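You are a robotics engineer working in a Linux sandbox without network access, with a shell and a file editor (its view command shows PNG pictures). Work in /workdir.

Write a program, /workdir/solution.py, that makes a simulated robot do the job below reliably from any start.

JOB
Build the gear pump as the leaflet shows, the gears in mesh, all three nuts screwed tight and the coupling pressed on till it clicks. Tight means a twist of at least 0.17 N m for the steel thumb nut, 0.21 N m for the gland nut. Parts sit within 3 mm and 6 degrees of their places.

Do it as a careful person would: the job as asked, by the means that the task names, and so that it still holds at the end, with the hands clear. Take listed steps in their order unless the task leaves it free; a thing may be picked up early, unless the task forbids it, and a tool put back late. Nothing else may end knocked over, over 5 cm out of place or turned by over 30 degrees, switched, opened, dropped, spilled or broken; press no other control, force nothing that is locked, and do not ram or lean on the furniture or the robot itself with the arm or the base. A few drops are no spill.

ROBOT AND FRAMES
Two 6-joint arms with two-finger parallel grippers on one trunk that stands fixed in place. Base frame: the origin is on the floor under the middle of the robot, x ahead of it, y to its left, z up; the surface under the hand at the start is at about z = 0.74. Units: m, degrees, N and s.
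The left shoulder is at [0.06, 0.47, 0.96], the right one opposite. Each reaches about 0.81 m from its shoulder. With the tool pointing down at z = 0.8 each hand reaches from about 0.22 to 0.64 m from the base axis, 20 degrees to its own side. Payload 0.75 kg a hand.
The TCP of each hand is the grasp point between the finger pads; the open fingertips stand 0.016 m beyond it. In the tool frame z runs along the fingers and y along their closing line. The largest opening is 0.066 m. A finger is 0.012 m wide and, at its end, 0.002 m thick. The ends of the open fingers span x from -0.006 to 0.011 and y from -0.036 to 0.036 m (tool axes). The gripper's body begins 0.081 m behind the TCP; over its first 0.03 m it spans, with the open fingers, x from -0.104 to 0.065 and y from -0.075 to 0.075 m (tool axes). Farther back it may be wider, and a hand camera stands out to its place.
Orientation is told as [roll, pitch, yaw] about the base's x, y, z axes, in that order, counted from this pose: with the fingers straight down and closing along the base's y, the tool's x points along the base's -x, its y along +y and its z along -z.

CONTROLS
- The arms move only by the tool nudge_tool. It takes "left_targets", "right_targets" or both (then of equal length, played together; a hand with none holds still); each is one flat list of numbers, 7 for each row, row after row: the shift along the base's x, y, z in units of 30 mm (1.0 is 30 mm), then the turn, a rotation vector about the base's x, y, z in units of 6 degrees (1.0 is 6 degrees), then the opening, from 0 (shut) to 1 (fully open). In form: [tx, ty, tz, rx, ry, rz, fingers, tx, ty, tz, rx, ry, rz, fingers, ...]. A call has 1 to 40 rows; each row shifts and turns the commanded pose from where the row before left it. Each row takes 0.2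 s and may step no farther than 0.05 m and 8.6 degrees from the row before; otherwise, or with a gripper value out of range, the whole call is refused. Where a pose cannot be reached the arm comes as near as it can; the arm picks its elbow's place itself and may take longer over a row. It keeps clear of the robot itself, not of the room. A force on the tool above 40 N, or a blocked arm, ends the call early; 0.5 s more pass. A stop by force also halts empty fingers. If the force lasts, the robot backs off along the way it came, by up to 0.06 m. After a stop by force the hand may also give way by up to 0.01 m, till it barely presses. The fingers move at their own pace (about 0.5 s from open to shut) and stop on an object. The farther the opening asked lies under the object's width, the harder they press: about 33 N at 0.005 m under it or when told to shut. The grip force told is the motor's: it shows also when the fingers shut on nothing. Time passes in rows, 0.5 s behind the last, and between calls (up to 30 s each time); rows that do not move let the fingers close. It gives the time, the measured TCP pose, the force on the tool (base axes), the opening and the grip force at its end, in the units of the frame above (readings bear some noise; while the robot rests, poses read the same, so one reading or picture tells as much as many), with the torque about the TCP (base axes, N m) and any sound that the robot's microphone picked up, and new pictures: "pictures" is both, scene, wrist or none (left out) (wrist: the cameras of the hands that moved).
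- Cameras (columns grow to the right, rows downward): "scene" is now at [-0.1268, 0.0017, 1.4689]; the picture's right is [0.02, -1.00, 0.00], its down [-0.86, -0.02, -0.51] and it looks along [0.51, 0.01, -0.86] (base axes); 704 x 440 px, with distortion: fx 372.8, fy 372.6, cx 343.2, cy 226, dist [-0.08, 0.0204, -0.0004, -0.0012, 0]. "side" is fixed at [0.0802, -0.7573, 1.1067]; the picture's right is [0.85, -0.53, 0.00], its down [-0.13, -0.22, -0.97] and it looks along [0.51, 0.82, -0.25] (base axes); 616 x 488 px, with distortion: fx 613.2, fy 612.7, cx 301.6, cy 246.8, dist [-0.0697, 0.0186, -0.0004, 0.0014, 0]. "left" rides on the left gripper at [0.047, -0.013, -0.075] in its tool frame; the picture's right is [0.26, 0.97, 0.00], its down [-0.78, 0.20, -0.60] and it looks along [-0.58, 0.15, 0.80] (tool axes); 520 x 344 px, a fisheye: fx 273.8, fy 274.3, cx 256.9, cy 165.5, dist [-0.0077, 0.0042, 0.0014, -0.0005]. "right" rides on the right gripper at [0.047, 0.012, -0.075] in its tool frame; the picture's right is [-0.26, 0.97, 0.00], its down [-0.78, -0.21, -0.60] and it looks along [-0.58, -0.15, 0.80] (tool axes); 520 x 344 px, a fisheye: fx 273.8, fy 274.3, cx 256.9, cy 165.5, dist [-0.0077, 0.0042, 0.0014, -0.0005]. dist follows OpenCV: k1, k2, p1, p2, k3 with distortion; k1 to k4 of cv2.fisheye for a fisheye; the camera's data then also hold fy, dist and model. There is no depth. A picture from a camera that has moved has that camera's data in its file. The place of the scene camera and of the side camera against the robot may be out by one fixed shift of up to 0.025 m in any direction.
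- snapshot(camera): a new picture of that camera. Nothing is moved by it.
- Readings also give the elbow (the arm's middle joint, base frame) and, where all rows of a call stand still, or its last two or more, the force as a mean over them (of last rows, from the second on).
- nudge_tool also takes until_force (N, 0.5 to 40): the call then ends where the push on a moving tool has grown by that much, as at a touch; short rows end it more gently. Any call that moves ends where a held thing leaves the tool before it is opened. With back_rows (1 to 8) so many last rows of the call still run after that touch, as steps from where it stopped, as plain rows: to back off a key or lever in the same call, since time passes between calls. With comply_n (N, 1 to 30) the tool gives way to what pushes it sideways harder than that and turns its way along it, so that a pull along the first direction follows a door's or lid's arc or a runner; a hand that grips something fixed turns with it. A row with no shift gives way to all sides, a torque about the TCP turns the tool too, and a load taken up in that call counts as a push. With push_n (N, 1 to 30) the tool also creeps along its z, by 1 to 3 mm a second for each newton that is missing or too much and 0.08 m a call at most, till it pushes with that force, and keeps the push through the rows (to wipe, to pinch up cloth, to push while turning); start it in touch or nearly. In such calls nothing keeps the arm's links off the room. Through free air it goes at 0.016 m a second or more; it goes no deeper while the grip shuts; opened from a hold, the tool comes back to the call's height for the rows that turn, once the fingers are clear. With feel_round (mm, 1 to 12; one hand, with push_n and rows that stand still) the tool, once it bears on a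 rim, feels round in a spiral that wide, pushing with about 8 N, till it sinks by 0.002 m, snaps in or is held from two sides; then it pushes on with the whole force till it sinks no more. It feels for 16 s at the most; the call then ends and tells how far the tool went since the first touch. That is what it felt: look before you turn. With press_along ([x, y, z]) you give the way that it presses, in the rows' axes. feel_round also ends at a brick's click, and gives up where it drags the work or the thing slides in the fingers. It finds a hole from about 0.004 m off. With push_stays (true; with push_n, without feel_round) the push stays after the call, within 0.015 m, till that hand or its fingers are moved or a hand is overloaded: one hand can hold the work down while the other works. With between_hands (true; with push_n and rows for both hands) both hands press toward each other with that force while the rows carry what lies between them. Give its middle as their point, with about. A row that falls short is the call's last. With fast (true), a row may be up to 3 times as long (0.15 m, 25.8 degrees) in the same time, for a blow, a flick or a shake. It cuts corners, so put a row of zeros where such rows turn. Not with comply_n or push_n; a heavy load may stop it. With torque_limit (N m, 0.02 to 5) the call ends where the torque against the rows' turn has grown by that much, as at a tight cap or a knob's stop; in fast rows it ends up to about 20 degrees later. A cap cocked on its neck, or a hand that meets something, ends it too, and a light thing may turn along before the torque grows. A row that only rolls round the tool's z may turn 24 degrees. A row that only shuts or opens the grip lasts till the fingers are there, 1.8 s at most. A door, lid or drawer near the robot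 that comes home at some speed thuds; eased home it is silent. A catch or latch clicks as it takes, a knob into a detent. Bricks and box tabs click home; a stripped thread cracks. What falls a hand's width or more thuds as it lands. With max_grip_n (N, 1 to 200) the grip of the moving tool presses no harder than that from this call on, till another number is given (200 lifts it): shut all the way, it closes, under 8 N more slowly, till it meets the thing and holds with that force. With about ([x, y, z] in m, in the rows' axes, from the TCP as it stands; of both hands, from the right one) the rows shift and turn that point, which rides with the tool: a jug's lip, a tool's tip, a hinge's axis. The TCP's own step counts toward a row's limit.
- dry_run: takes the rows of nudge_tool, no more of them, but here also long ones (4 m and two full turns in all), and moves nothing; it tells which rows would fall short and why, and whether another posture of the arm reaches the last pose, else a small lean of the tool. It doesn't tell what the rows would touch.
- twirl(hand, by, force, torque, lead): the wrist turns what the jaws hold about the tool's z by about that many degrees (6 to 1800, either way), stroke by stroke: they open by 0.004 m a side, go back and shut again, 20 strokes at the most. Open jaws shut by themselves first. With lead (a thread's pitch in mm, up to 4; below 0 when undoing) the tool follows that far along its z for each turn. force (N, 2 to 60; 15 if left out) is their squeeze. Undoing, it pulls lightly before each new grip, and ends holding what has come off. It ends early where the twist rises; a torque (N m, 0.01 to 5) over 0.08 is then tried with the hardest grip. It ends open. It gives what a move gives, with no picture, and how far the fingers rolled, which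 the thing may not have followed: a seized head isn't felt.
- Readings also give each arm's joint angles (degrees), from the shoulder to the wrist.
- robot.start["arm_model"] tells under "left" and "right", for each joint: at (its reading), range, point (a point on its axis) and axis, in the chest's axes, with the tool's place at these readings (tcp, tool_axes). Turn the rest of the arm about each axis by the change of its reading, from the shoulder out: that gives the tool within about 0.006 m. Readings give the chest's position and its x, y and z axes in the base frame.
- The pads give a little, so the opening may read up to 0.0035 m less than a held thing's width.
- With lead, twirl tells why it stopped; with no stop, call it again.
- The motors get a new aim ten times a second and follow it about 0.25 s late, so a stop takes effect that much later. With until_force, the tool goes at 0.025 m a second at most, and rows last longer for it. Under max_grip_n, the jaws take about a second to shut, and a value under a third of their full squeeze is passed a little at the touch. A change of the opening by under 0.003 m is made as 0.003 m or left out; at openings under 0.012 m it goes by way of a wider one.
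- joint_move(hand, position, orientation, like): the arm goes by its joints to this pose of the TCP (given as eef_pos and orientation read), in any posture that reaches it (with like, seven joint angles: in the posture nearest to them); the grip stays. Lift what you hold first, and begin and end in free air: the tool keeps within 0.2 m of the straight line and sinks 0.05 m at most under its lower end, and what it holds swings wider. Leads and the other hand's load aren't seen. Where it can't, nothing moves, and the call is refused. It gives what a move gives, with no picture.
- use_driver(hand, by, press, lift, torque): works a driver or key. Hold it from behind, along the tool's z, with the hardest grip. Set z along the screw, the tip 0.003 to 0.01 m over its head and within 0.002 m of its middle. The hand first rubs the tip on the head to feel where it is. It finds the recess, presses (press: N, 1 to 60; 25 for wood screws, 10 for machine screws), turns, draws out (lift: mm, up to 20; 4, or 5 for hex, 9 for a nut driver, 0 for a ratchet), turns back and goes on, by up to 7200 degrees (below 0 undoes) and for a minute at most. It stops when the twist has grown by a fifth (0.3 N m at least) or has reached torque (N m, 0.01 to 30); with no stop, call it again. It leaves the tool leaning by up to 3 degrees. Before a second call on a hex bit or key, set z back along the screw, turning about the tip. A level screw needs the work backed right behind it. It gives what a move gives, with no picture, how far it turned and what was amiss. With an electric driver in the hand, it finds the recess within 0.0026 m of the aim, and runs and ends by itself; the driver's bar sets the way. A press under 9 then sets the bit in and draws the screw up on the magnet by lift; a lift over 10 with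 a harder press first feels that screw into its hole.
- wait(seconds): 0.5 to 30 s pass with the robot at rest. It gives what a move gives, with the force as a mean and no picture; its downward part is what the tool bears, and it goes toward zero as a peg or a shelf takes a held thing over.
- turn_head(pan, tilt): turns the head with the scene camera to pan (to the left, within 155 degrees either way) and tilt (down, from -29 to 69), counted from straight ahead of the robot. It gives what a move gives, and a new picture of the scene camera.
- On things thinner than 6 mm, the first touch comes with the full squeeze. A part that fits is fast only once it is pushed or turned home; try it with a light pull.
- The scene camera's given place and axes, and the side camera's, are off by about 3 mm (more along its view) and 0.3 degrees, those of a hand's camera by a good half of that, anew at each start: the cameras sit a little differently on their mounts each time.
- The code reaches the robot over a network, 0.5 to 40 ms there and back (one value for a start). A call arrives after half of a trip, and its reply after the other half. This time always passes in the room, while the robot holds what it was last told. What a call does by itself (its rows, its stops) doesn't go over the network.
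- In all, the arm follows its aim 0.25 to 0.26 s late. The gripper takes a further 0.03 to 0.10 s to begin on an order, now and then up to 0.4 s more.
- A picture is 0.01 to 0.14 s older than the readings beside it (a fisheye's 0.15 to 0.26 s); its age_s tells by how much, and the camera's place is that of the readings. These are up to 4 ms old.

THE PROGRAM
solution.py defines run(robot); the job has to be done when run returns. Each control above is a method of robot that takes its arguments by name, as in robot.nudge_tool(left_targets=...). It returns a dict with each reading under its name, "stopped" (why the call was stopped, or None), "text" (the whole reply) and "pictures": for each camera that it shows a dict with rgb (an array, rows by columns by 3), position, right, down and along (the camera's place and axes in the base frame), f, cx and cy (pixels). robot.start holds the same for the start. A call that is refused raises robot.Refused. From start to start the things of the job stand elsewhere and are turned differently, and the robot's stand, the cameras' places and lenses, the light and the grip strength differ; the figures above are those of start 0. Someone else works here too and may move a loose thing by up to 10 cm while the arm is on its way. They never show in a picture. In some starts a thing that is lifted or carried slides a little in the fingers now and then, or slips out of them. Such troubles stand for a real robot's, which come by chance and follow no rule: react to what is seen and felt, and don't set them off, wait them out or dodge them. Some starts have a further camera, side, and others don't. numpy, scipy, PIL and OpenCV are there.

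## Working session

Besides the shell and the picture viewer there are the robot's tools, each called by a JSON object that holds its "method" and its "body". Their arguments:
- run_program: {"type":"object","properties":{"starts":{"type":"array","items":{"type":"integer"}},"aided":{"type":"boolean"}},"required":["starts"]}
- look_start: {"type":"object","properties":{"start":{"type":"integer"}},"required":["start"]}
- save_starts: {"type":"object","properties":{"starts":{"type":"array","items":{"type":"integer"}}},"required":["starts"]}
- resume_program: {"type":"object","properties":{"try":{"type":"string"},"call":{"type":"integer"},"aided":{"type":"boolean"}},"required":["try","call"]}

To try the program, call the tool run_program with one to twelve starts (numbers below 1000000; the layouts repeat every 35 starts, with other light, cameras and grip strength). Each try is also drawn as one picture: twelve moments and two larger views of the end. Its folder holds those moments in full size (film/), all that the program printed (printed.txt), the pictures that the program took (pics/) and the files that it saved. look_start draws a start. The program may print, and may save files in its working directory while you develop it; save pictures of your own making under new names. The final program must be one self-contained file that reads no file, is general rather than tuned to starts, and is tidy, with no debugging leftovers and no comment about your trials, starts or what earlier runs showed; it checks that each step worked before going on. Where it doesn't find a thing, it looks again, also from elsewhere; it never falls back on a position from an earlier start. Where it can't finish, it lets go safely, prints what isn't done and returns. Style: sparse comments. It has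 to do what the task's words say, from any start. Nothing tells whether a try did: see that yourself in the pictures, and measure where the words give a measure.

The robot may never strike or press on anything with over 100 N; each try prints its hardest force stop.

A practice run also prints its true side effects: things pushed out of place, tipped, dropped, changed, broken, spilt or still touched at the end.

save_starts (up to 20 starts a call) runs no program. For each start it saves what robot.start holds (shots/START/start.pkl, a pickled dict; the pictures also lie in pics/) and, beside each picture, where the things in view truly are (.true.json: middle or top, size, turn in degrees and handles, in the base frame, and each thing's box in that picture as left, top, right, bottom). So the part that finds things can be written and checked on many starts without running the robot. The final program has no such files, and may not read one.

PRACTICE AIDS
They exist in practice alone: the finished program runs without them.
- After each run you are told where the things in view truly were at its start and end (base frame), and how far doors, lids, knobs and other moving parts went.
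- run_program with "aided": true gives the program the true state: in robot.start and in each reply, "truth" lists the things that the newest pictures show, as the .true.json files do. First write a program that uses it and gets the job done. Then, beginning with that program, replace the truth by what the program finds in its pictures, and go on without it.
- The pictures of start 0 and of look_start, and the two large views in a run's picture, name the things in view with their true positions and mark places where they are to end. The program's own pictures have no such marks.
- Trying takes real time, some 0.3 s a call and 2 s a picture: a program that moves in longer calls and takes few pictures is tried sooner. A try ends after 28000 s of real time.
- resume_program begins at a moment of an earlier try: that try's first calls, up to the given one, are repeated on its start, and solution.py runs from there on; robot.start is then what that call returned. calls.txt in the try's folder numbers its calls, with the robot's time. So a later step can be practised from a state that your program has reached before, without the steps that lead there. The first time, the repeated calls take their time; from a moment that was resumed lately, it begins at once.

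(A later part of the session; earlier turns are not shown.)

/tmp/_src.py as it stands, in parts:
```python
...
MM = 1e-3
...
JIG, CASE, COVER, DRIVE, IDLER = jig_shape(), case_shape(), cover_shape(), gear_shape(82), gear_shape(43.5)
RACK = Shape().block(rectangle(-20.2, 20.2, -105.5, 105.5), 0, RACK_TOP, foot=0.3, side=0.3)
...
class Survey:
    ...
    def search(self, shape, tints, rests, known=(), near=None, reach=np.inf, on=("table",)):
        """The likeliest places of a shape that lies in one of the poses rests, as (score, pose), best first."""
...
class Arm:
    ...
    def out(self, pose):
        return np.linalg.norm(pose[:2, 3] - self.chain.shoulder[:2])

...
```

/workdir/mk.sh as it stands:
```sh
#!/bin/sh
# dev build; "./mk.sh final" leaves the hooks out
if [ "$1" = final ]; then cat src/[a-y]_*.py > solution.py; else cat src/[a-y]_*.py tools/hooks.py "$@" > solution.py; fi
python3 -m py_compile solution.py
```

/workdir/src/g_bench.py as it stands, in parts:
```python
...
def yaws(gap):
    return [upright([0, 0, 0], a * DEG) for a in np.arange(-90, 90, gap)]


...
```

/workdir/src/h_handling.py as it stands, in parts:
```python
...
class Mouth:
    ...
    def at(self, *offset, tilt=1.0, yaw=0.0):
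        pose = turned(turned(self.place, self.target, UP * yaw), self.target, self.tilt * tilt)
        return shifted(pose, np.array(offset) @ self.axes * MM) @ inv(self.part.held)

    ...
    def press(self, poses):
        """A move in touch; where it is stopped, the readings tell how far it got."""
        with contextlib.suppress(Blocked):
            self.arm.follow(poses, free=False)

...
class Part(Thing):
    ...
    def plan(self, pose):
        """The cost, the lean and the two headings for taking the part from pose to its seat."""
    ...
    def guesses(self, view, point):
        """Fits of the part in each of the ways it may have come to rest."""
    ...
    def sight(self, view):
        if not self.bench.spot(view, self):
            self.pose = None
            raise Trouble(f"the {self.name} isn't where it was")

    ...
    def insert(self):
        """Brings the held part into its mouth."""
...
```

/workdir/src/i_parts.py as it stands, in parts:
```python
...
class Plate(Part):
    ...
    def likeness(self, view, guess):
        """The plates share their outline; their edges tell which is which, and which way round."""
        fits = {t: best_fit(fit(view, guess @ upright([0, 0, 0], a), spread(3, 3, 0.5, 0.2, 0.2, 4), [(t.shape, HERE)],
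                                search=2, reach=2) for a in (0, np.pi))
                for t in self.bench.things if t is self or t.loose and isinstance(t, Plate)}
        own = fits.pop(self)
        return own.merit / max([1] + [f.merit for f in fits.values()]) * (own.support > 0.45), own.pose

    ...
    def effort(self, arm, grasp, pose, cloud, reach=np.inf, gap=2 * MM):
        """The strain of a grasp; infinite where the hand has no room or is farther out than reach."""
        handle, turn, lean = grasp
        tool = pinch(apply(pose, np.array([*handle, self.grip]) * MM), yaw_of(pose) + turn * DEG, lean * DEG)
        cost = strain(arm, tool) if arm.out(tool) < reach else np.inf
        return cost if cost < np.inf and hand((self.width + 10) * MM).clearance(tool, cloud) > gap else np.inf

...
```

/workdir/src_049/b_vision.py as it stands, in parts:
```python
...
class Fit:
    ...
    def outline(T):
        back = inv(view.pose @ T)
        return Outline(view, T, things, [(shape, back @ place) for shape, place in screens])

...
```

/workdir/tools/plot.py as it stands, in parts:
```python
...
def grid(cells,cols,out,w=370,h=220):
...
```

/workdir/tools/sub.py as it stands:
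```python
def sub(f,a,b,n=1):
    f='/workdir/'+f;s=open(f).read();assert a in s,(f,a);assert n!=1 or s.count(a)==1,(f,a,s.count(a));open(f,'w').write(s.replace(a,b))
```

```bash
cd /workdir; ./mk.sh && python3 tools/mock2.py | tail -2; ./mk.sh final; wc solution.py; awk 'length>125' solution.py | wc -l; cat src/d_chain.py; ls runs | tail -3
```

```text
#961 the pump is built
 2086 12073 98330 solution.py
7


# ---------------------------------------------------------------- kinematics

SHOULDER, ELBOW, BEND = 1, 2, 4


class Chain:
    """An arm's six joints, with the errors between its read and its true pose as a Kalman state."""

    JOINTS = [0, 1, 3, 4, 5, 6]
    ERRORS = np.r_[np.array([1.0, 1.2, 1.2, 3, 3, 3.5]) * DEG, 0.4 * DEG, 0.4 * DEG,
                   [12 * MM] * 3, 0.4 * DEG, 0.4 * DEG, 1.0 * DEG, [0.7 * MM] * 3, [0.15 * DEG] * 3]

    def __init__(self, start, side):
        model = start["arm_model"][side]
        chest = frame(start["chest position"], np.array(start["chest axes"]).T)
        self.zero = np.array(model["at"])[self.JOINTS] * DEG
        self.limits = np.array(model["range"])[self.JOINTS] * DEG
        self.points = apply(chest, np.array(model["point"])[self.JOINTS])
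        self.axes = unit(np.array(model["axis"])[self.JOINTS] @ chest[:3, :3].T)
        u, _, v = np.linalg.svd(np.array(model["tool_axes"]).T)
        self.tool = chest @ frame(model["tcp"], u @ v)
        self.error = np.zeros(len(self.ERRORS))
        self.cov = np.diag(self.ERRORS ** 2)

    @property
    def shift(self):
        """Where the robot stands in the frame that the jig was found in."""
        return self.error[8:11]

    @property
    def shoulder(self):
        return self.points[1] + self.shift

    def links(self, q):
        """The tool's pose as the motors read it, and each joint's axis and place."""
        R, p, axes, points = np.eye(3), np.zeros(3), np.zeros((6, 3)), np.zeros((6, 3))
        for j, angle in enumerate(q - self.zero):
            axes[j], points[j] = R @ self.axes[j], R @ self.points[j] + p
            R = R @ rot(self.axes[j] * angle)
            p = points[j] - R @ self.points[j]
        return frame(p, R) @ self.tool, axes, points

    def read(self, q):
        return self.links(q)[0]

    def forward(self, q):
        """The read pose and its Jacobian."""
        T, axes, points = self.links(q)
        return T, np.vstack([np.cross(axes, T[:3, 3] - points).T, axes.T])

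    def load(self, q):
        """The arm's weight about each joint, as a lever in metres."""
        T, axes, points = self.links(q)
        masses = [(0.75, points[2], 2), (1.1, apply(T, [0, 0, -0.2]), 3), (1.0, apply(T, [0, 0, -0.12]), 5)]
        return sum(m * np.cross(axes, at - points)[:, 2] * (np.arange(6) < n) for m, at, n in masses)

    def lever(self, q, point):
        T, axes, points = self.links(q)
        return np.cross(axes, apply(T, point) - points)[:, 2]

    def true(self, q, error=None):
        e = self.error if error is None else error
        lever = self.forward(q)[1][2, 1:3] / 0.5
        T = self.read(q + e[:6] + np.r_[0, e[6:8] * lever, 0, 0, 0])
        return frame(self.points[1]) @ step(e[8:14]) @ frame(-self.points[1]) @ T @ step(e[14:])

    def solve(self, goal, q, pose=None, damping=1e-7):
        """Joint angles near q that give the goal, or None."""
        q = np.array(q, float)
        for _ in range(40):
            T, J = self.forward(q)
            T = pose(q) if pose else T
            miss = np.r_[goal[:3, 3] - T[:3, 3], rotvec(goal[:3, :3] @ T[:3, :3].T)]
            if np.abs(miss).max() < (2e-5 if pose else 1e-7):
                return q
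            d = np.linalg.solve(J.T @ J + damping * np.eye(6), J.T @ miss)
            q += d * min(1, 0.4 / np.abs(d).max())
        return q if np.abs(miss).max() < 1e-3 else None

    def angles(self, reply, side):
        """Joint angles that agree best with both rounded readings, of the joints and of the tool."""
        q = np.array(reply[side + "_joint angles"])[self.JOINTS] * DEG
        R = Rotation.from_euler("xyz", reply[side + "_orientation"], degrees=True).as_matrix() @ DOWN
        T, J = self.forward(q)
        weight = np.repeat([0.04 * DEG / (0.05 * MM), 1], 3)
        miss = np.r_[reply[side + "_eef_pos"] - T[:3, 3], rotvec(R @ T[:3, :3].T)] * weight
        return q + np.linalg.lstsq(np.vstack([J * weight[:, None], np.eye(6)]), np.r_[miss, np.zeros(6)], rcond=None)[0]

    def stretch(self, pose):
        """Distance from the shoulder to the wrist."""
        return np.linalg.norm(apply(pose, [0, 0, -0.2]) - self.shoulder)

    def posture(self, goal):
        """The joint angles for a true pose, with the wrist bent the usual way, or None."""
        toward = apply(goal, [0, 0, -0.2]) - self.shoulder
        seed = np.r_[np.arctan2(toward[1], toward[0]) * self.axes[0, 2], 0.6, 1.3, 0.1, 0.6, 0.0]
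        q = self.solve(goal, seed, self.true)
        if q is not None and wrap(q[BEND]) < 0:
            q = self.solve(goal, np.r_[q[:3], q[3] + np.pi, -q[4], q[5] + np.pi], self.true)
        return None if q is None else wrap(q)

    def doubt(self, q, place):
        """How a place seen from the hand moves with each error, and its covariance."""
        back, seen = inv(place), inv(self.true(q)) @ place
        H = np.transpose([unstep(back @ self.true(q, self.error + d) @ seen) for d in np.eye(len(self.error)) * 1e-5]) / 1e-5
        return H, H @ self.cov @ H.T

    def learn(self, q, place, found):
        """Corrects the errors by a fit of something whose place is known."""
        self.cov[14:, 14:] += spread(0.1, 0.1, 0.1, 0.03, 0.03, 0.03)
        seen, before = inv(self.true(q)) @ found.pose, self.error
        for _ in range(2):
            H, cov = self.doubt(q, place)
            miss = unstep(inv(place) @ self.true(q) @ seen) - H @ (self.error - before)
            cov += spread(0.15, 0.15, 0.15, 0.1, 0.1, 0.05)
            gain = self.cov @ H.T @ np.linalg.solve(np.eye(6) + found.info @ cov, found.info)
            self.error = before - gain @ miss
        self.cov = self.cov - gain @ H @ self.cov
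        self.cov = (self.cov + self.cov.T) / 2
052_start2
052_start24
052_start6
```

```bash
cd /workdir; awk 'length>125' solution.py; (timeout 250 python3 tools/plancheck.py 4 8 > /tmp/p1.txt 2>&1 & timeout 250 python3 tools/plancheck.py 17 29 > /tmp/p2.txt 2>&1; wait); cut -c1-200 /tmp/p1.txt /tmp/p2.txt | tail -20; cat tools/steps.py
```

```text
        wall = np.vstack([p + np.outer(np.arange(0, 1, min(1, 3 * MM / np.linalg.norm(d))), d) for p, d in zip(outline, run)])
                gears = sight.grid[sight.outline(RACK, pose, sight.grid[0, 0], sight.seen.shape, 8) & (sight.share["brass"] > 0.5)]
        self.press([self.at(x * t, y * t, max(z - 4 + 3 * t, -self.part.depth - 1), tilt=t) for t in np.linspace(1, 0, 6)[1:]])
        fits = max(zip(*(self.guesses(view, point) for view in views)), key=lambda fits: sum(f.support for f in fits), default=())
        odds, pose = max((self.likeness(sight.view, guess) for score, guess in sight.search(CASE, self.tints, yaws(6), known)[:2]
        grasps = sorted(((self.effort(arm, grasp, self.pose, cloud), grasp) for grasp in self.grasps + self.pulls), key=price)
                    far = np.linalg.norm(pose[:3, 3] - part.arm.chain.shoulder) - np.linalg.norm(pose[:3, 3] - twin.arm.chain.shoulder)
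    for n in sys.argv[1:]:one(int(n),verbose=len(sys.argv)<5)
                          ~~~^^^^^^^^^^^^^^^^^^^^^^^^^^^^^^^^
  File "/workdir/tools/plancheck.py", line 33, in one
    if not p.ready():p.relay(A)
                     ~~~~~~~^^^
  File "/tmp/_src.py", line 1771, in relay
    self.take_by(arm, grasp, errand=True)
    ~~~~~~~~~~~~^^^^^^^^^^^^^^^^^^^^^^^^^
TypeError: one.<locals>.tb() got an unexpected keyword argument 'errand'
Traceback (most recent call last):
  File "/workdir/tools/plancheck.py", line 51, in <module>
    for n in sys.argv[1:]:one(int(n),verbose=len(sys.argv)<5)
                          ~~~^^^^^^^^^^^^^^^^^^^^^^^^^^^^^^^^
  File "/workdir/tools/plancheck.py", line 33, in one
    if not p.ready():p.relay(A)
                     ~~~~~~~^^^
  File "/tmp/_src.py", line 1771, in relay
    self.take_by(arm, grasp, errand=True)
    ~~~~~~~~~~~~^^^^^^^^^^^^^^^^^^^^^^^^^
TypeError: one.<locals>.tb() got an unexpected keyword argument 'errand'
"""per step: calls, rakes, pecks, stuck strides"""
import sys,re,glob
for d in sorted(glob.glob(f'/workdir/runs/{sys.argv[1]}_start*'),key=lambda d:int(d.split('start')[1])):
    L=open(d+'/log.txt').read().split('STEP ');out=[]
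    for s in L[1:]:
        name=s.split(' #')[0][:5];n=[int(x) for x in re.findall(r'#(\d+)',s)]
        r=len(re.findall(r'line/rake',s));p=len(re.findall(r'peck/',s));se=len(re.findall(r'settle/',s));st=len(re.findall('stroke t',s));t=len(re.findall('  take #',s));e=len(re.findall('!!',s))
        out.append(name+(' t%d'%t if t>1 else '')+(' r%d'%r if r>1 else '')+(' p%d'%p if p else '')+' s%d'%se+(' k%d'%st if st else '')+(' !%d'%e if e else ''))
    print(d.split('_')[-1][5:],'|'.join(out))
```

```bash
cd /workdir; sed -i -E 's/def tb\(([^)]*)\)/def tb(\1,**k)/; s/def tk\(([^)]*)\)/def tk(\1,**k)/' tools/plancheck.py; grep -n "def \|lambda" tools/plancheck.py | cut -c1-200
cat > /tmp/e4.py <<'E'
import sys;sys.path.insert(0,'/workdir/tools')
from sub import sub
sub('src/b_vision.py','''        wall = np.vstack([p + np.outer(np.arange(0, 1, min(1, 3 * MM / np.linalg.norm(d))), d) for p, d in zip(outline, run)])
        wall = wall[::max(1, int(2 * MM * len(wall) / np.linalg.norm(run, axis=1).sum()))]
''','''        lengths = np.linalg.norm(run, axis=1)
        wall = np.vstack([p + np.outer(np.arange(0, 1, min(1, 3 * MM / n)), d) for p, d, n in zip(outline, run, lengths)])
        wall = wall[::max(1, int(2 * MM * len(wall) / lengths.sum()))]
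''')
sub('src/g_bench.py','''                gears = sight.grid[sight.outline(RACK, pose, sight.grid[0, 0], sight.seen.shape, 8) & (sight.share["brass"] > 0.5)]
''','''                around = sight.outline(RACK, pose, sight.grid[0, 0], sight.seen.shape, 8)
                gears = sight.grid[around & (sight.share["brass"] > 0.5)]
''')
sub('src/h_handling.py','''        self.press([self.at(x * t, y * t, max(z - 4 + 3 * t, -self.part.depth - 1), tilt=t) for t in np.linspace(1, 0, 6)[1:]])
''','''        self.press([self.at(x * t, y * t, max(z - 4 + 3 * t, -self.part.depth - 1), tilt=t)
                    for t in np.linspace(1, 0, 6)[1:]])
''')
sub('src/h_handling.py','''        fits = max(zip(*(self.guesses(view, point) for view in views)), key=lambda fits: sum(f.support for f in fits), default=())
''','''        guesses = zip(*(self.guesses(view, point) for view in views))
        fits = max(guesses, key=lambda fits: sum(f.support for f in fits), default=())
''')
sub('src/i_parts.py','''        odds, pose = max((self.likeness(sight.view, guess) for score, guess in sight.search(CASE, self.tints, yaws(6), known)[:2]
                          if score > 0.15), key=price, default=(0, None))
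''','''        guesses = [pose for score, pose in sight.search(CASE, self.tints, yaws(6), known)[:2] if score > 0.15]
        odds, pose = max((self.likeness(sight.view, guess) for guess in guesses), key=price, default=(0, None))
''')
sub('src/i_parts.py','''        grasps = sorted(((self.effort(arm, grasp, self.pose, cloud), grasp) for grasp in self.grasps + self.pulls), key=price)
''','''        grasps = sorted(((self.effort(arm, g, self.pose, cloud), g) for g in self.grasps + self.pulls), key=price)
''')
sub('src/j_job.py','''                    far = np.linalg.norm(pose[:3, 3] - part.arm.chain.shoulder) - np.linalg.norm(pose[:3, 3] - twin.arm.chain.shoulder)
                    return min(part.plan(pose)[0], 100) + 100 * far
''','''                    return min(part.plan(pose)[0], 100) + 100 * (part.arm.out(pose) - twin.arm.out(pose))
''')
E
python3 /tmp/e4.py; (timeout 250 python3 tools/plancheck.py 4 8 > /tmp/p1.txt 2>&1 & timeout 250 python3 tools/plancheck.py 17 29 > /tmp/p2.txt 2>&1; wait); cut -c1-200 /tmp/p1.txt /tmp/p2.txt | tail -12
```

```text
8:def one(n,move=0,verbose=False):
12:        def board(s,k):return np.array([[.665+.2*z,y,TABLE+z] for y in np.arange(-.02,.36,.006) for z in np.arange(0,.27,.01)])
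13:    B.find_fixtures=lambda:S();B.survey=B.calibrate=B.refresh=lambda *a:None;job.see_rack=lambda:None
27:                def tb(a,g,**k):L.append('g%d,%d'%g[1:]);p.held=np.eye(4)
28:                def fo(ps,**k):last[:]=ps[-1:]
29:                def lv():L.append('drag%d,%d'%(np.linalg.norm(last[0][:3,3]-p.pose[:3,3])/MM,(yaw_of(last[0])-yaw_of(p.pose))/DEG));p.pose=last[0];p.held=None
30:                def pd(g):L.append('to %d,%d,%d'%(*g[:2,3]/MM,round(yaw_of(g)/DEG)));p.pose=g;p.held=None
31:                p.take_by,p.lift,p.leave,p.put_down,A.follow,A.carry=tb,lambda:None,lv,pd,fo,lambda *a:None
39:                    def take(arm,h,lean):p.carrier=arm
40:                    def put(g):p.pose=g
41:                    p.facing=lambda pt,h,l:upright(pt)
42:                    p.take,p.lift,p.put_down=take,lambda:None,put;p.relay();s+=' relay %s %s'%(p.carrier.side[0],p.pose[:2,3])
8 bush 1.4 l42 t16 p-25 | bush 0.8 l42 t-112 p-15 | dowel 2.3 l48 t32 p-57 | dowel 1.3 l40 t49 p-53 | gear  g90,32 to 404,30,0 | drive 0.4 l38 t-83 p-23 | idler 6.2 l45 t-100 p-1 | cover g45,35 drag89
Traceback (most recent call last):
  File "/workdir/tools/plancheck.py", line 51, in <module>
    for n in sys.argv[1:]:one(int(n),verbose=len(sys.argv)<5)
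                          ~~~^^^^^^^^^^^^^^^^^^^^^^^^^^^^^^^^
  File "/workdir/tools/plancheck.py", line 42, in one
    p.take,p.lift,p.put_down=take,lambda:None,put;p.relay();s+=' relay %s %s'%(p.carrier.side[0],p.pose[:2,3])
                                                  ~~~~~~~^^
  File "/tmp/_src.py", line 1357, in relay
    self.take(arm, take, lean, errand=True)
    ~~~~~~~~~^^^^^^^^^^^^^^^^^^^^^^^^^^^^^^
TypeError: one.<locals>.take() got an unexpected keyword argument 'errand'
```

```bash
cd /workdir; sed -i 's/def take(arm,h,lean)/def take(arm,h,lean,**k)/' tools/plancheck.py; (timeout 250 python3 tools/plancheck.py 4 8 > /tmp/p1.txt 2>&1 & timeout 250 python3 tools/plancheck.py 17 29 > /tmp/p2.txt 2>&1; wait); cut -c1-420 /tmp/p1.txt /tmp/p2.txt | tail -12; ./mk.sh && python3 tools/mock2.py | tail -1; cp -r src src_053
```

```text
4 bush 1.6 l42 t10 p-25 | bush 0.8 l42 t-112 p-15 | dowel 2.3 l48 t32 p-57 | dowel 1.2 l40 t49 p-53 | gear  g90,32 to 404,75,-20 | drive 0.4 l38 t-83 p-55 | idler 6.3 l45 t-72 p-1 | cover g55,35 drag77,0 g90,35 to 360,15,20 | thumb 0.5 l42 t-30 p60 sw[50, 65, 70, 30] | thumb 0.4 l38 t-20 p-12 sw[100, 110, 40, 35] | seal 0.3 l38 t-94 p-27 | gland 0.4 l40 t-86 p-59 sw[70, 80, 90, 35] | coupl 0.3 l40 t-105 p-27
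8 bush 1.4 l42 t16 p-25 | bush 0.8 l42 t-112 p-15 | dowel 2.3 l48 t32 p-57 | dowel 1.3 l40 t49 p-53 | gear  g90,32 to 404,30,0 | drive 0.4 l38 t-83 p-23 | idler 6.2 l45 t-100 p-1 | cover g45,35 drag89,0 g90,35 to 360,0,20 | thumb 0.5 l42 t116 p20 sw[50, 70, 70, 30] | thumb 0.4 l38 t-83 p-60 sw[100, 110, 40, 35] | seal 0.3 l38 t-98 p-51 | gland 0.3 l40 t-90 p-59 sw[70, 80, 90, 35] | coupl 0.3 l40 t-87 p-51
17 bush 1.4 l42 t-104 p-25 | bush 0.8 l42 t44 p-15 | dowel 2.3 l48 t32 p-57 | dowel 1.3 l40 t49 p-53 | gear  g90,32 to 375,15,0 | drive 0.4 l38 t-83 p-23 | idler 6.2 l45 t-91 p-1 | cover g70,42 drag119,0 g90,35 to 360,15,20 | thumb 0.5 l42 t117 p20 sw[50, 70, 70, 30] | thumb relay r [0.34 0.  ] 0.4 l38 t-131 p-60 sw[100, 110, 40, 35] | seal 0.3 l38 t-104 p-51 | gland relay r [0.34 0.  ] 0.3 l40 t-131 p-59 sw[70, 80, 
29 bush 1.4 l42 t32 p-25 | bush 0.8 l42 t-111 p-15 | dowel 2.3 l48 t32 p-57 | dowel 1.3 l40 t49 p-53 | gear  g90,32 to 404,30,0 | drive 0.4 l38 t-83 p-23 | idler 6.3 l45 t40 p-1 | cover g55,35 drag77,0 g90,35 to 360,15,20 | thumb 0.5 l42 t123 p60 sw[50, 70, 70, 30] | thumb 0.4 l38 t-79 p-60 sw[100, 110, 40, 35] | seal 0.3 l38 t-102 p-51 | gland relay r [0.34 0.  ] 0.3 l40 t-131 p-59 sw[70, 80, 90, 35] | coupl 0.3 l40
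#961 the pump is built
```

{"method": "run_program", "body": {"starts": [110,111,112,113,114,115,116,117,118,119,120,121]}}

```text
start 110: the program ran to its end; ended at 1711 s after 1058 calls; force stops 0; side effects: none; picture: runs/053_start110/film.png
truly, at the start (base frame, m): dowel pin middle [0.585, 0.25, 0.76], turned -90.0 degrees; dowel pin middle [0.585, 0.202, 0.76], turned -90.0 degrees; carbon bush middle [0.43, 0.082, 0.747], turned -83.0 degrees; carbon bush middle [0.373, 0.184, 0.747], turned -74.0 degrees; gear case middle [0.531, -0.209, 0.748], turned -91.0 degrees; drive gear middle [0.585, 0.364, 0.785], turned -79.0 degrees; idler gear middle [0.585, 0.304, 0.766], turned -79.0 degrees; pump cover middle [0.652, -0.167, 0.752], turned -80.0 degrees; shaft seal middle [0.503, 0.219, 0.747], turned -97.0 degrees; steel thumb nut middle [0.46, -0.081, 0.75], turned -98.0 degrees; steel thumb nut middle [0.333, -0.065, 0.75], turned -74.0 degrees; gland nut middle [0.359, -0.205, 0.75], turned -59.0 degrees; shaft coupling middle [0.51, 0.399, 0.752], turned -106.0 degrees
truly, at the end (base frame, m): dowel pin middle [0.589, 0.066, 0.787], turned 167.0 degrees; dowel pin middle [0.589, -0.006, 0.787], turned 176.0 degrees; carbon bush middle [0.575, 0.043, 0.775], turned 13.0 degrees; carbon bush middle [0.575, 0.018, 0.775], turned 5.0 degrees; gear case middle [0.575, 0.03, 0.79], turned -90.0 degrees; drive gear middle [0.575, 0.043, 0.811], turned -53.0 degrees; idler gear middle [0.575, 0.018, 0.792], turned -148.0 degrees; pump cover middle [0.575, 0.03, 0.81], turned -90.0 degrees; shaft seal middle [0.575, 0.043, 0.824], turned -48.0 degrees; steel thumb nut middle [0.575, -0.024, 0.818], turned -74.0 degrees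; steel thumb nut middle [0.575, 0.084, 0.818], turned -38.0 degrees; gland nut middle [0.575, 0.043, 0.825], turned 154.0 degrees; shaft coupling middle [0.575, 0.043, 0.851], turned -78.0 degrees
#190 gear case: the gear case isn't where it was
#1058 the pump is built

start 111: the program ran to its end; ended at 1651 s after 1073 calls; force stops 0; side effects: none; picture: runs/053_start111/film.png
truly, at the start (base frame, m): dowel pin middle [0.585, 0.25, 0.76], turned -90.0 degrees; dowel pin middle [0.585, 0.202, 0.76], turned -90.0 degrees; carbon bush middle [0.507, 0.135, 0.747], turned -82.0 degrees; carbon bush middle [0.438, 0.111, 0.747], turned -80.0 degrees; gear case middle [0.506, -0.133, 0.748], turned -101.0 degrees; drive gear middle [0.585, 0.364, 0.785], turned -79.0 degrees; idler gear middle [0.585, 0.304, 0.766], turned -79.0 degrees; pump cover middle [0.649, -0.207, 0.752], turned -78.0 degrees; shaft seal middle [0.392, 0.286, 0.747], turned -119.0 degrees; steel thumb nut middle [0.361, -0.031, 0.75], turned -57.0 degrees; steel thumb nut middle [0.392, -0.114, 0.75], turned -70.0 degrees; gland nut middle [0.388, -0.273, 0.75], turned -59.0 degrees; shaft coupling middle [0.436, 0.256, 0.752], turned -57.0 degrees
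truly, at the end (base frame, m): dowel pin middle [0.589, 0.066, 0.787], turned 169.0 degrees; dowel pin middle [0.589, -0.006, 0.787], turned 169.0 degrees; carbon bush middle [0.575, 0.042, 0.775], turned -114.0 degrees; carbon bush middle [0.575, 0.017, 0.775], turned -147.0 degrees; gear case middle [0.575, 0.03, 0.79], turned -90.0 degrees; drive gear middle [0.575, 0.042, 0.811], turned -170.0 degrees; idler gear middle [0.575, 0.017, 0.792], turned 11.0 degrees; pump cover middle [0.574, 0.029, 0.81], turned -90.0 degrees; shaft seal middle [0.574, 0.042, 0.824], turned 165.0 degrees; steel thumb nut middle [0.575, 0.084, 0.818], turned -108.0 degrees; steel thumb nut middle [0.575, -0.024, 0.818], turned -158.0 degrees; gland nut middle [0.574, 0.042, 0.825], turned 53.0 degrees; shaft coupling middle [0.574, 0.042, 0.851], turned -131.0 degrees
#1073 the pump is built

start 112: the program ran to its end; ended at 1806 s after 1133 calls; force stops 0; side effects: none; picture: runs/053_start112/film.png
truly, at the start (base frame, m): dowel pin middle [0.585, 0.25, 0.76], turned -90.0 degrees; dowel pin middle [0.585, 0.202, 0.76], turned -90.0 degrees; carbon bush middle [0.462, 0.163, 0.747], turned -64.0 degrees; carbon bush middle [0.511, 0.267, 0.747], turned -98.0 degrees; gear case middle [0.515, -0.181, 0.748], turned -99.0 degrees; drive gear middle [0.585, 0.364, 0.785], turned -79.0 degrees; idler gear middle [0.585, 0.304, 0.766], turned -79.0 degrees; pump cover middle [0.657, -0.132, 0.752], turned -82.0 degrees; shaft seal middle [0.393, 0.185, 0.747], turned -98.0 degrees; steel thumb nut middle [0.427, -0.032, 0.75], turned -126.0 degrees; steel thumb nut middle [0.358, -0.17, 0.75], turned -77.0 degrees; gland nut middle [0.363, -0.261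, 0.75], turned -80.0 degrees; shaft coupling middle [0.376, 0.345, 0.752], turned -80.0 degrees
truly, at the end (base frame, m): dowel pin middle [0.589, 0.066, 0.787], turned 169.0 degrees; dowel pin middle [0.589, -0.006, 0.787], turned 174.0 degrees; carbon bush middle [0.575, 0.018, 0.775], turned -118.0 degrees; carbon bush middle [0.575, 0.042, 0.775], turned -171.0 degrees; gear case middle [0.575, 0.03, 0.79], turned -90.0 degrees; drive gear middle [0.575, 0.042, 0.811], turned -30.0 degrees; idler gear middle [0.574, 0.018, 0.792], turned 11.0 degrees; pump cover middle [0.574, 0.03, 0.81], turned -90.0 degrees; shaft seal middle [0.574, 0.043, 0.824], turned -32.0 degrees; steel thumb nut middle [0.575, 0.084, 0.818], turned -113.0 degrees; steel thumb nut middle [0.575, -0.024, 0.818], turned 153.0 degrees; gland nut middle [0.574, 0.042, 0.825], turned 149.0 degrees; shaft coupling middle [0.575, 0.042, 0.851], turned -35.0 degrees
#50 bush: the bush isn't where it was
#1133 the pump is built

start 113: the program ran to its end; ended at 1649 s after 1056 calls; force stops 0; side effects: none; picture: runs/053_start113/film.png
truly, at the start (base frame, m): dowel pin middle [0.585, 0.25, 0.76], turned -90.0 degrees; dowel pin middle [0.585, 0.202, 0.76], turned -90.0 degrees; carbon bush middle [0.5, 0.064, 0.747], turned -97.0 degrees; carbon bush middle [0.48, 0.114, 0.747], turned -130.0 degrees; gear case middle [0.514, -0.227, 0.748], turned -82.0 degrees; drive gear middle [0.585, 0.364, 0.785], turned -79.0 degrees; idler gear middle [0.585, 0.304, 0.766], turned -79.0 degrees; pump cover middle [0.628, -0.193, 0.752], turned -72.0 degrees; shaft seal middle [0.479, 0.26, 0.747], turned -118.0 degrees; steel thumb nut middle [0.397, -0.106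, 0.75], turned -60.0 degrees; steel thumb nut middle [0.376, -0.162, 0.75], turned -129.0 degrees; gland nut middle [0.328, -0.15, 0.75], turned -91.0 degrees; shaft coupling middle [0.432, 0.37, 0.752], turned -72.0 degrees
truly, at the end (base frame, m): dowel pin middle [0.589, 0.066, 0.787], turned 169.0 degrees; dowel pin middle [0.589, -0.006, 0.787], turned 169.0 degrees; carbon bush middle [0.575, 0.042, 0.775], turned -134.0 degrees; carbon bush middle [0.575, 0.017, 0.775], turned -176.0 degrees; gear case middle [0.575, 0.03, 0.79], turned -90.0 degrees; drive gear middle [0.575, 0.042, 0.811], turned -169.0 degrees; idler gear middle [0.575, 0.017, 0.792], turned -134.0 degrees; pump cover middle [0.575, 0.029, 0.81], turned -90.0 degrees; shaft seal middle [0.575, 0.042, 0.824], turned 180.0 degrees; steel thumb nut middle [0.575, 0.084, 0.818], turned -59.0 degrees; steel thumb nut middle [0.575, -0.024, 0.818], turned 138.0 degrees; gland nut middle [0.575, 0.042, 0.825], turned -82.0 degrees; shaft coupling middle [0.575, 0.042, 0.851], turned -146.0 degrees
#836 seal: the seal isn't where it was
#1056 the pump is built

start 114: the program ran to its end; ended at 1706 s after 1069 calls; force stops 0; side effects: none; picture: runs/053_start114/film.png
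truly, at the start (base frame, m): dowel pin middle [0.585, 0.25, 0.76], turned -90.0 degrees; dowel pin middle [0.585, 0.202, 0.76], turned -90.0 degrees; carbon bush middle [0.383, 0.06, 0.747], turned -71.0 degrees; carbon bush middle [0.497, 0.18, 0.747], turned -57.0 degrees; gear case middle [0.509, -0.162, 0.748], turned -99.0 degrees; drive gear middle [0.585, 0.364, 0.785], turned -79.0 degrees; idler gear middle [0.585, 0.304, 0.766], turned -79.0 degrees; pump cover middle [0.659, -0.118, 0.752], turned -117.0 degrees; shaft seal middle [0.541, 0.246, 0.747], turned -86.0 degrees; steel thumb nut middle [0.403, -0.088, 0.75], turned -111.0 degrees; steel thumb nut middle [0.354, -0.116, 0.75], turned -119.0 degrees; gland nut middle [0.397, -0.289, 0.75], turned -64.0 degrees; shaft coupling middle [0.38, 0.324, 0.752], turned -74.0 degrees
truly, at the end (base frame, m): dowel pin middle [0.589, 0.066, 0.787], turned 169.0 degrees; dowel pin middle [0.589, -0.006, 0.787], turned -153.0 degrees; carbon bush middle [0.575, 0.043, 0.775], turned 12.0 degrees; carbon bush middle [0.575, 0.018, 0.775], turned 4.0 degrees; gear case middle [0.575, 0.031, 0.79], turned -90.0 degrees; drive gear middle [0.575, 0.043, 0.811], turned -46.0 degrees; idler gear middle [0.574, 0.018, 0.792], turned -9.0 degrees; pump cover middle [0.574, 0.031, 0.81], turned -90.0 degrees; shaft seal middle [0.574, 0.043, 0.824], turned 172.0 degrees; steel thumb nut middle [0.575, 0.084, 0.818], turned -106.0 degrees; steel thumb nut middle [0.575, -0.024, 0.818], turned 116.0 degrees; gland nut middle [0.574, 0.043, 0.825], turned 25.0 degrees; shaft coupling middle [0.575, 0.043, 0.851], turned -29.0 degrees
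#1069 the pump is built

start 115: the program ran to its end; ended at 1677 s after 1107 calls; force stops 0; side effects: none; picture: runs/053_start115/film.png
truly, at the start (base frame, m): dowel pin middle [0.585, 0.25, 0.76], turned -90.0 degrees; dowel pin middle [0.585, 0.202, 0.76], turned -90.0 degrees; carbon bush middle [0.425, 0.181, 0.747], turned -69.0 degrees; carbon bush middle [0.514, 0.181, 0.747], turned -65.0 degrees; gear case middle [0.513, -0.196, 0.748], turned -105.0 degrees; drive gear middle [0.585, 0.364, 0.785], turned -79.0 degrees; idler gear middle [0.585, 0.304, 0.766], turned -79.0 degrees; pump cover middle [0.674, -0.137, 0.752], turned -97.0 degrees; shaft seal middle [0.505, 0.219, 0.747], turned -78.0 degrees; steel thumb nut middle [0.452, -0.041, 0.75], turned -65.0 degrees; steel thumb nut middle [0.431, -0.123, 0.75], turned -105.0 degrees; gland nut middle [0.312, -0.16, 0.75], turned -74.0 degrees; shaft coupling middle [0.431, 0.33, 0.752], turned -87.0 degrees
truly, at the end (base frame, m): dowel pin middle [0.589, 0.066, 0.787], turned 170.0 degrees; dowel pin middle [0.589, -0.006, 0.787], turned -175.0 degrees; carbon bush middle [0.575, 0.018, 0.775], turned -134.0 degrees; carbon bush middle [0.575, 0.043, 0.775], turned -132.0 degrees; gear case middle [0.575, 0.03, 0.79], turned -90.0 degrees; drive gear middle [0.575, 0.043, 0.811], turned -169.0 degrees; idler gear middle [0.575, 0.018, 0.792], turned -137.0 degrees; pump cover middle [0.575, 0.03, 0.81], turned -90.0 degrees; shaft seal middle [0.575, 0.043, 0.824], turned -125.0 degrees; steel thumb nut middle [0.575, 0.084, 0.818], turned -86.0 degrees; steel thumb nut middle [0.575, -0.024, 0.818], turned -86.0 degrees; gland nut middle [0.575,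 0.043, 0.825], turned -58.0 degrees; shaft coupling middle [0.575, 0.043, 0.851], turned -171.0 degrees
#1107 the pump is built

start 116: the program ran to its end; ended at 1574 s after 1008 calls; force stops 0; side effects: none; picture: runs/053_start116/film.png
truly, at the start (base frame, m): dowel pin middle [0.585, 0.25, 0.76], turned -90.0 degrees; dowel pin middle [0.585, 0.202, 0.76], turned -90.0 degrees; carbon bush middle [0.495, 0.148, 0.747], turned -56.0 degrees; carbon bush middle [0.459, 0.257, 0.747], turned -87.0 degrees; gear case middle [0.511, -0.191, 0.748], turned -76.0 degrees; drive gear middle [0.585, 0.364, 0.785], turned -79.0 degrees; idler gear middle [0.585, 0.304, 0.766], turned -79.0 degrees; pump cover middle [0.686, -0.14, 0.752], turned -102.0 degrees; shaft seal middle [0.487, 0.337, 0.747], turned -112.0 degrees; steel thumb nut middle [0.353, -0.059, 0.75], turned -86.0 degrees; steel thumb nut middle [0.293, -0.064, 0.75], turned -78.0 degrees; gland nut middle [0.351, -0.121, 0.75], turned -61.0 degrees; shaft coupling middle [0.393, 0.341, 0.752], turned -64.0 degrees
truly, at the end (base frame, m): dowel pin middle [0.589, 0.066, 0.786], turned 169.0 degrees; dowel pin middle [0.589, -0.006, 0.786], turned 169.0 degrees; carbon bush middle [0.575, 0.042, 0.775], turned -101.0 degrees; carbon bush middle [0.575, 0.018, 0.775], turned -164.0 degrees; gear case middle [0.575, 0.03, 0.79], turned -90.0 degrees; drive gear middle [0.575, 0.043, 0.811], turned -162.0 degrees; idler gear middle [0.575, 0.018, 0.792], turned -144.0 degrees; pump cover middle [0.575, 0.03, 0.81], turned -90.0 degrees; shaft seal middle [0.575, 0.043, 0.824], turned 165.0 degrees; steel thumb nut middle [0.575, 0.084, 0.818], turned -123.0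 degrees; steel thumb nut middle [0.575, -0.024, 0.818], turned 179.0 degrees; gland nut middle [0.575, 0.043, 0.825], turned -41.0 degrees; shaft coupling middle [0.575, 0.043, 0.851], turned -143.0 degrees
#1008 the pump is built

start 117: the program ran to its end; ended at 1604 s after 999 calls; force stops 0; side effects: none; picture: runs/053_start117/film.png
truly, at the start (base frame, m): dowel pin middle [0.585, 0.25, 0.76], turned -90.0 degrees; dowel pin middle [0.585, 0.202, 0.76], turned -90.0 degrees; carbon bush middle [0.484, 0.131, 0.747], turned -82.0 degrees; carbon bush middle [0.437, 0.222, 0.747], turned -114.0 degrees; gear case middle [0.503, -0.199, 0.748], turned -96.0 degrees; drive gear middle [0.585, 0.364, 0.785], turned -79.0 degrees; idler gear middle [0.585, 0.304, 0.766], turned -79.0 degrees; pump cover middle [0.643, -0.144, 0.752], turned -106.0 degrees; shaft seal middle [0.401, 0.255, 0.747], turned -112.0 degrees; steel thumb nut middle [0.479, -0.05, 0.75], turned -98.0 degrees; steel thumb nut middle [0.419, -0.065, 0.75], turned -97.0 degrees; gland nut middle [0.294, -0.182, 0.75], turned -102.0 degrees; shaft coupling middle [0.385, 0.328, 0.752], turned -121.0 degrees
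truly, at the end (base frame, m): dowel pin middle [0.589, 0.066, 0.786], turned 169.0 degrees; dowel pin middle [0.589, -0.006, 0.787], turned 174.0 degrees; carbon bush middle [0.575, 0.043, 0.775], turned -132.0 degrees; carbon bush middle [0.575, 0.018, 0.775], turned -177.0 degrees; gear case middle [0.574, 0.03, 0.79], turned -90.0 degrees; drive gear middle [0.575, 0.043, 0.811], turned -169.0 degrees; idler gear middle [0.575, 0.018, 0.792], turned 7.0 degrees; pump cover middle [0.575, 0.03, 0.81], turned -90.0 degrees; shaft seal middle [0.575, 0.043, 0.824], turned 179.0 degrees; steel thumb nut middle [0.575, 0.084, 0.818], turned -113.0 degrees; steel thumb nut middle [0.575, -0.024, 0.818], turned -84.0 degrees; gland nut middle [0.575, 0.042, 0.825], turned -91.0 degrees; shaft coupling middle [0.575, 0.043, 0.851], turned 159.0 degrees
#999 the pump is built

start 118: the program ran to its end; ended at 1642 s after 1049 calls; force stops 0; side effects: none; picture: runs/053_start118/film.png
truly, at the start (base frame, m): dowel pin middle [0.585, 0.25, 0.76], turned -90.0 degrees; dowel pin middle [0.585, 0.202, 0.76], turned -90.0 degrees; carbon bush middle [0.418, 0.069, 0.747], turned -70.0 degrees; carbon bush middle [0.508, 0.156, 0.747], turned -84.0 degrees; gear case middle [0.532, -0.219, 0.748], turned -89.0 degrees; drive gear middle [0.585, 0.364, 0.785], turned -79.0 degrees; idler gear middle [0.585, 0.304, 0.766], turned -79.0 degrees; pump cover middle [0.65, -0.167, 0.752], turned -70.0 degrees; shaft seal middle [0.383, 0.246, 0.747], turned -53.0 degrees; steel thumb nut middle [0.363, -0.007, 0.75], turned -71.0 degrees; steel thumb nut middle [0.393, -0.056, 0.75], turned -121.0 degrees; gland nut middle [0.369, -0.234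, 0.75], turned -120.0 degrees; shaft coupling middle [0.434, 0.292, 0.752], turned -105.0 degrees
truly, at the end (base frame, m): dowel pin middle [0.589, 0.066, 0.787], turned 169.0 degrees; dowel pin middle [0.589, -0.006, 0.787], turned -172.0 degrees; carbon bush middle [0.575, 0.042, 0.775], turned 20.0 degrees; carbon bush middle [0.575, 0.017, 0.775], turned -142.0 degrees; gear case middle [0.574, 0.03, 0.79], turned -90.0 degrees; drive gear middle [0.575, 0.042, 0.811], turned -50.0 degrees; idler gear middle [0.575, 0.017, 0.792], turned -150.0 degrees; pump cover middle [0.574, 0.03, 0.81], turned -90.0 degrees; shaft seal middle [0.575, 0.042, 0.824], turned 6.0 degrees; steel thumb nut middle [0.575, 0.084, 0.818], turned -24.0 degrees; steel thumb nut middle [0.575, -0.024, 0.818], turned -110.0 degrees; gland nut middle [0.575, 0.042, 0.825], turned 101.0 degrees; shaft coupling middle [0.575, 0.042, 0.851], turned -59.0 degrees
#1049 the pump is built

start 119: the program ran to its end; ended at 1897 s after 1223 calls; force stops 0; side effects: none; picture: runs/053_start119/film.png
truly, at the start (base frame, m): dowel pin middle [0.585, 0.25, 0.76], turned -90.0 degrees; dowel pin middle [0.585, 0.202, 0.76], turned -90.0 degrees; carbon bush middle [0.398, 0.089, 0.747], turned -77.0 degrees; carbon bush middle [0.505, 0.214, 0.747], turned -107.0 degrees; gear case middle [0.501, -0.146, 0.748], turned -96.0 degrees; drive gear middle [0.585, 0.364, 0.785], turned -79.0 degrees; idler gear middle [0.585, 0.304, 0.766], turned -79.0 degrees; pump cover middle [0.656, -0.183, 0.752], turned -127.0 degrees; shaft seal middle [0.443, 0.21, 0.747], turned -83.0 degrees; steel thumb nut middle [0.483, -0.01, 0.75], turned -108.0 degrees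; steel thumb nut middle [0.425, -0.18, 0.75], turned -99.0 degrees; gland nut middle [0.449, -0.278, 0.75], turned -78.0 degrees; shaft coupling middle [0.378, 0.33, 0.752], turned -86.0 degrees
truly, at the end (base frame, m): dowel pin middle [0.589, 0.066, 0.787], turned 169.0 degrees; dowel pin middle [0.589, -0.006, 0.787], turned 169.0 degrees; carbon bush middle [0.575, 0.017, 0.775], turned -121.0 degrees; carbon bush middle [0.575, 0.042, 0.775], turned -156.0 degrees; gear case middle [0.574, 0.03, 0.79], turned -90.0 degrees; drive gear middle [0.575, 0.042, 0.811], turned -169.0 degrees; idler gear middle [0.575, 0.017, 0.792], turned -137.0 degrees; pump cover middle [0.574, 0.029, 0.81], turned -90.0 degrees; shaft seal middle [0.574, 0.042, 0.824], turned -144.0 degrees; steel thumb nut middle [0.575, 0.084, 0.818], turned -132.0 degrees; steel thumb nut middle [0.575, -0.024, 0.818], turned -76.0 degrees; gland nut middle [0.574, 0.042, 0.825], turned 22.0 degrees; shaft coupling middle [0.574, 0.042, 0.851], turned -159.0 degrees
#309 drive gear: the drive gear doesn't go on
#353 drive gear: the drive gear doesn't go on
#400 drive gear: the drive gear doesn't go on
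#470 drive gear: the drive gear doesn't go on
#563 cover: the cover isn't where it was
#1223 the pump is built

start 120: the program ran to its end; ended at 1717 s after 1100 calls; force stops 0; side effects: none; picture: runs/053_start120/film.png
truly, at the start (base frame, m): dowel pin middle [0.585, 0.25, 0.76], turned -90.0 degrees; dowel pin middle [0.585, 0.202, 0.76], turned -90.0 degrees; carbon bush middle [0.62, 0.141, 0.747], turned -59.0 degrees; carbon bush middle [0.517, 0.252, 0.747], turned -119.0 degrees; gear case middle [0.504, -0.12, 0.748], turned -85.0 degrees; drive gear middle [0.585, 0.364, 0.785], turned -79.0 degrees; idler gear middle [0.585, 0.304, 0.766], turned -79.0 degrees; pump cover middle [0.628, -0.171, 0.752], turned -127.0 degrees; shaft seal middle [0.398, 0.292, 0.747], turned -68.0 degrees; steel thumb nut middle [0.405, -0.022, 0.75], turned -87.0 degrees; steel thumb nut middle [0.345, -0.097, 0.75], turned -62.0 degrees; gland nut middle [0.533, -0.241, 0.75], turned -81.0 degrees; shaft coupling middle [0.389, 0.24, 0.752], turned -104.0 degrees
truly, at the end (base frame, m): dowel pin middle [0.589, 0.066, 0.786], turned 169.0 degrees; dowel pin middle [0.589, -0.006, 0.786], turned 178.0 degrees; carbon bush middle [0.575, 0.043, 0.775], turned -28.0 degrees; carbon bush middle [0.575, 0.018, 0.775], turned 153.0 degrees; gear case middle [0.574, 0.031, 0.79], turned -90.0 degrees; drive gear middle [0.575, 0.043, 0.811], turned -31.0 degrees; idler gear middle [0.575, 0.018, 0.792], turned 11.0 degrees; pump cover middle [0.575, 0.031, 0.81], turned -90.0 degrees; shaft seal middle [0.575, 0.043, 0.824], turned -4.0 degrees; steel thumb nut middle [0.575, 0.084, 0.818], turned -23.0 degrees; steel thumb nut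 middle [0.575, -0.024, 0.818], turned 163.0 degrees; gland nut middle [0.575, 0.043, 0.825], turned 3.0 degrees; shaft coupling middle [0.575, 0.043, 0.851], turned -41.0 degrees
#221 gear case: the right hand holds nothing
#1100 the pump is built

start 121: the program ran to its end; ended at 1693 s after 1117 calls; force stops 0; side effects: none; picture: runs/053_start121/film.png
truly, at the start (base frame, m): dowel pin middle [0.585, 0.25, 0.76], turned -90.0 degrees; dowel pin middle [0.585, 0.202, 0.76], turned -90.0 degrees; carbon bush middle [0.509, 0.082, 0.747], turned -98.0 degrees; carbon bush middle [0.531, 0.146, 0.747], turned -68.0 degrees; gear case middle [0.524, -0.175, 0.748], turned -84.0 degrees; drive gear middle [0.585, 0.364, 0.785], turned -79.0 degrees; idler gear middle [0.585, 0.304, 0.766], turned -79.0 degrees; pump cover middle [0.636, -0.159, 0.752], turned -121.0 degrees; shaft seal middle [0.429, 0.187, 0.747], turned -110.0 degrees; steel thumb nut middle [0.405, -0.13, 0.75], turned -85.0 degrees; steel thumb nut middle [0.463, -0.076, 0.75], turned -101.0 degrees; gland nut middle [0.415, -0.225, 0.75], turned -95.0 degrees; shaft coupling middle [0.357, 0.237, 0.752], turned -66.0 degrees
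truly, at the end (base frame, m): dowel pin middle [0.589, 0.066, 0.786], turned 169.0 degrees; dowel pin middle [0.589, -0.006, 0.787], turned 175.0 degrees; carbon bush middle [0.575, 0.018, 0.775], turned -134.0 degrees; carbon bush middle [0.575, 0.043, 0.775], turned -9.0 degrees; gear case middle [0.574, 0.03, 0.79], turned -90.0 degrees; drive gear middle [0.575, 0.043, 0.811], turned -168.0 degrees; idler gear middle [0.574, 0.018, 0.792], turned -138.0 degrees; pump cover middle [0.574, 0.03, 0.81], turned -90.0 degrees; shaft seal middle [0.575, 0.043, 0.824], turned -176.0 degrees; steel thumb nut middle [0.575, -0.024, 0.818], turned -66.0 degrees; steel thumb nut middle [0.575, 0.084, 0.818], turned -111.0 degrees; gland nut middle [0.575, 0.043, 0.825], turned 127.0 degrees; shaft coupling middle [0.575, 0.043, 0.851], turned -128.0 degrees
#1117 the pump is built
```

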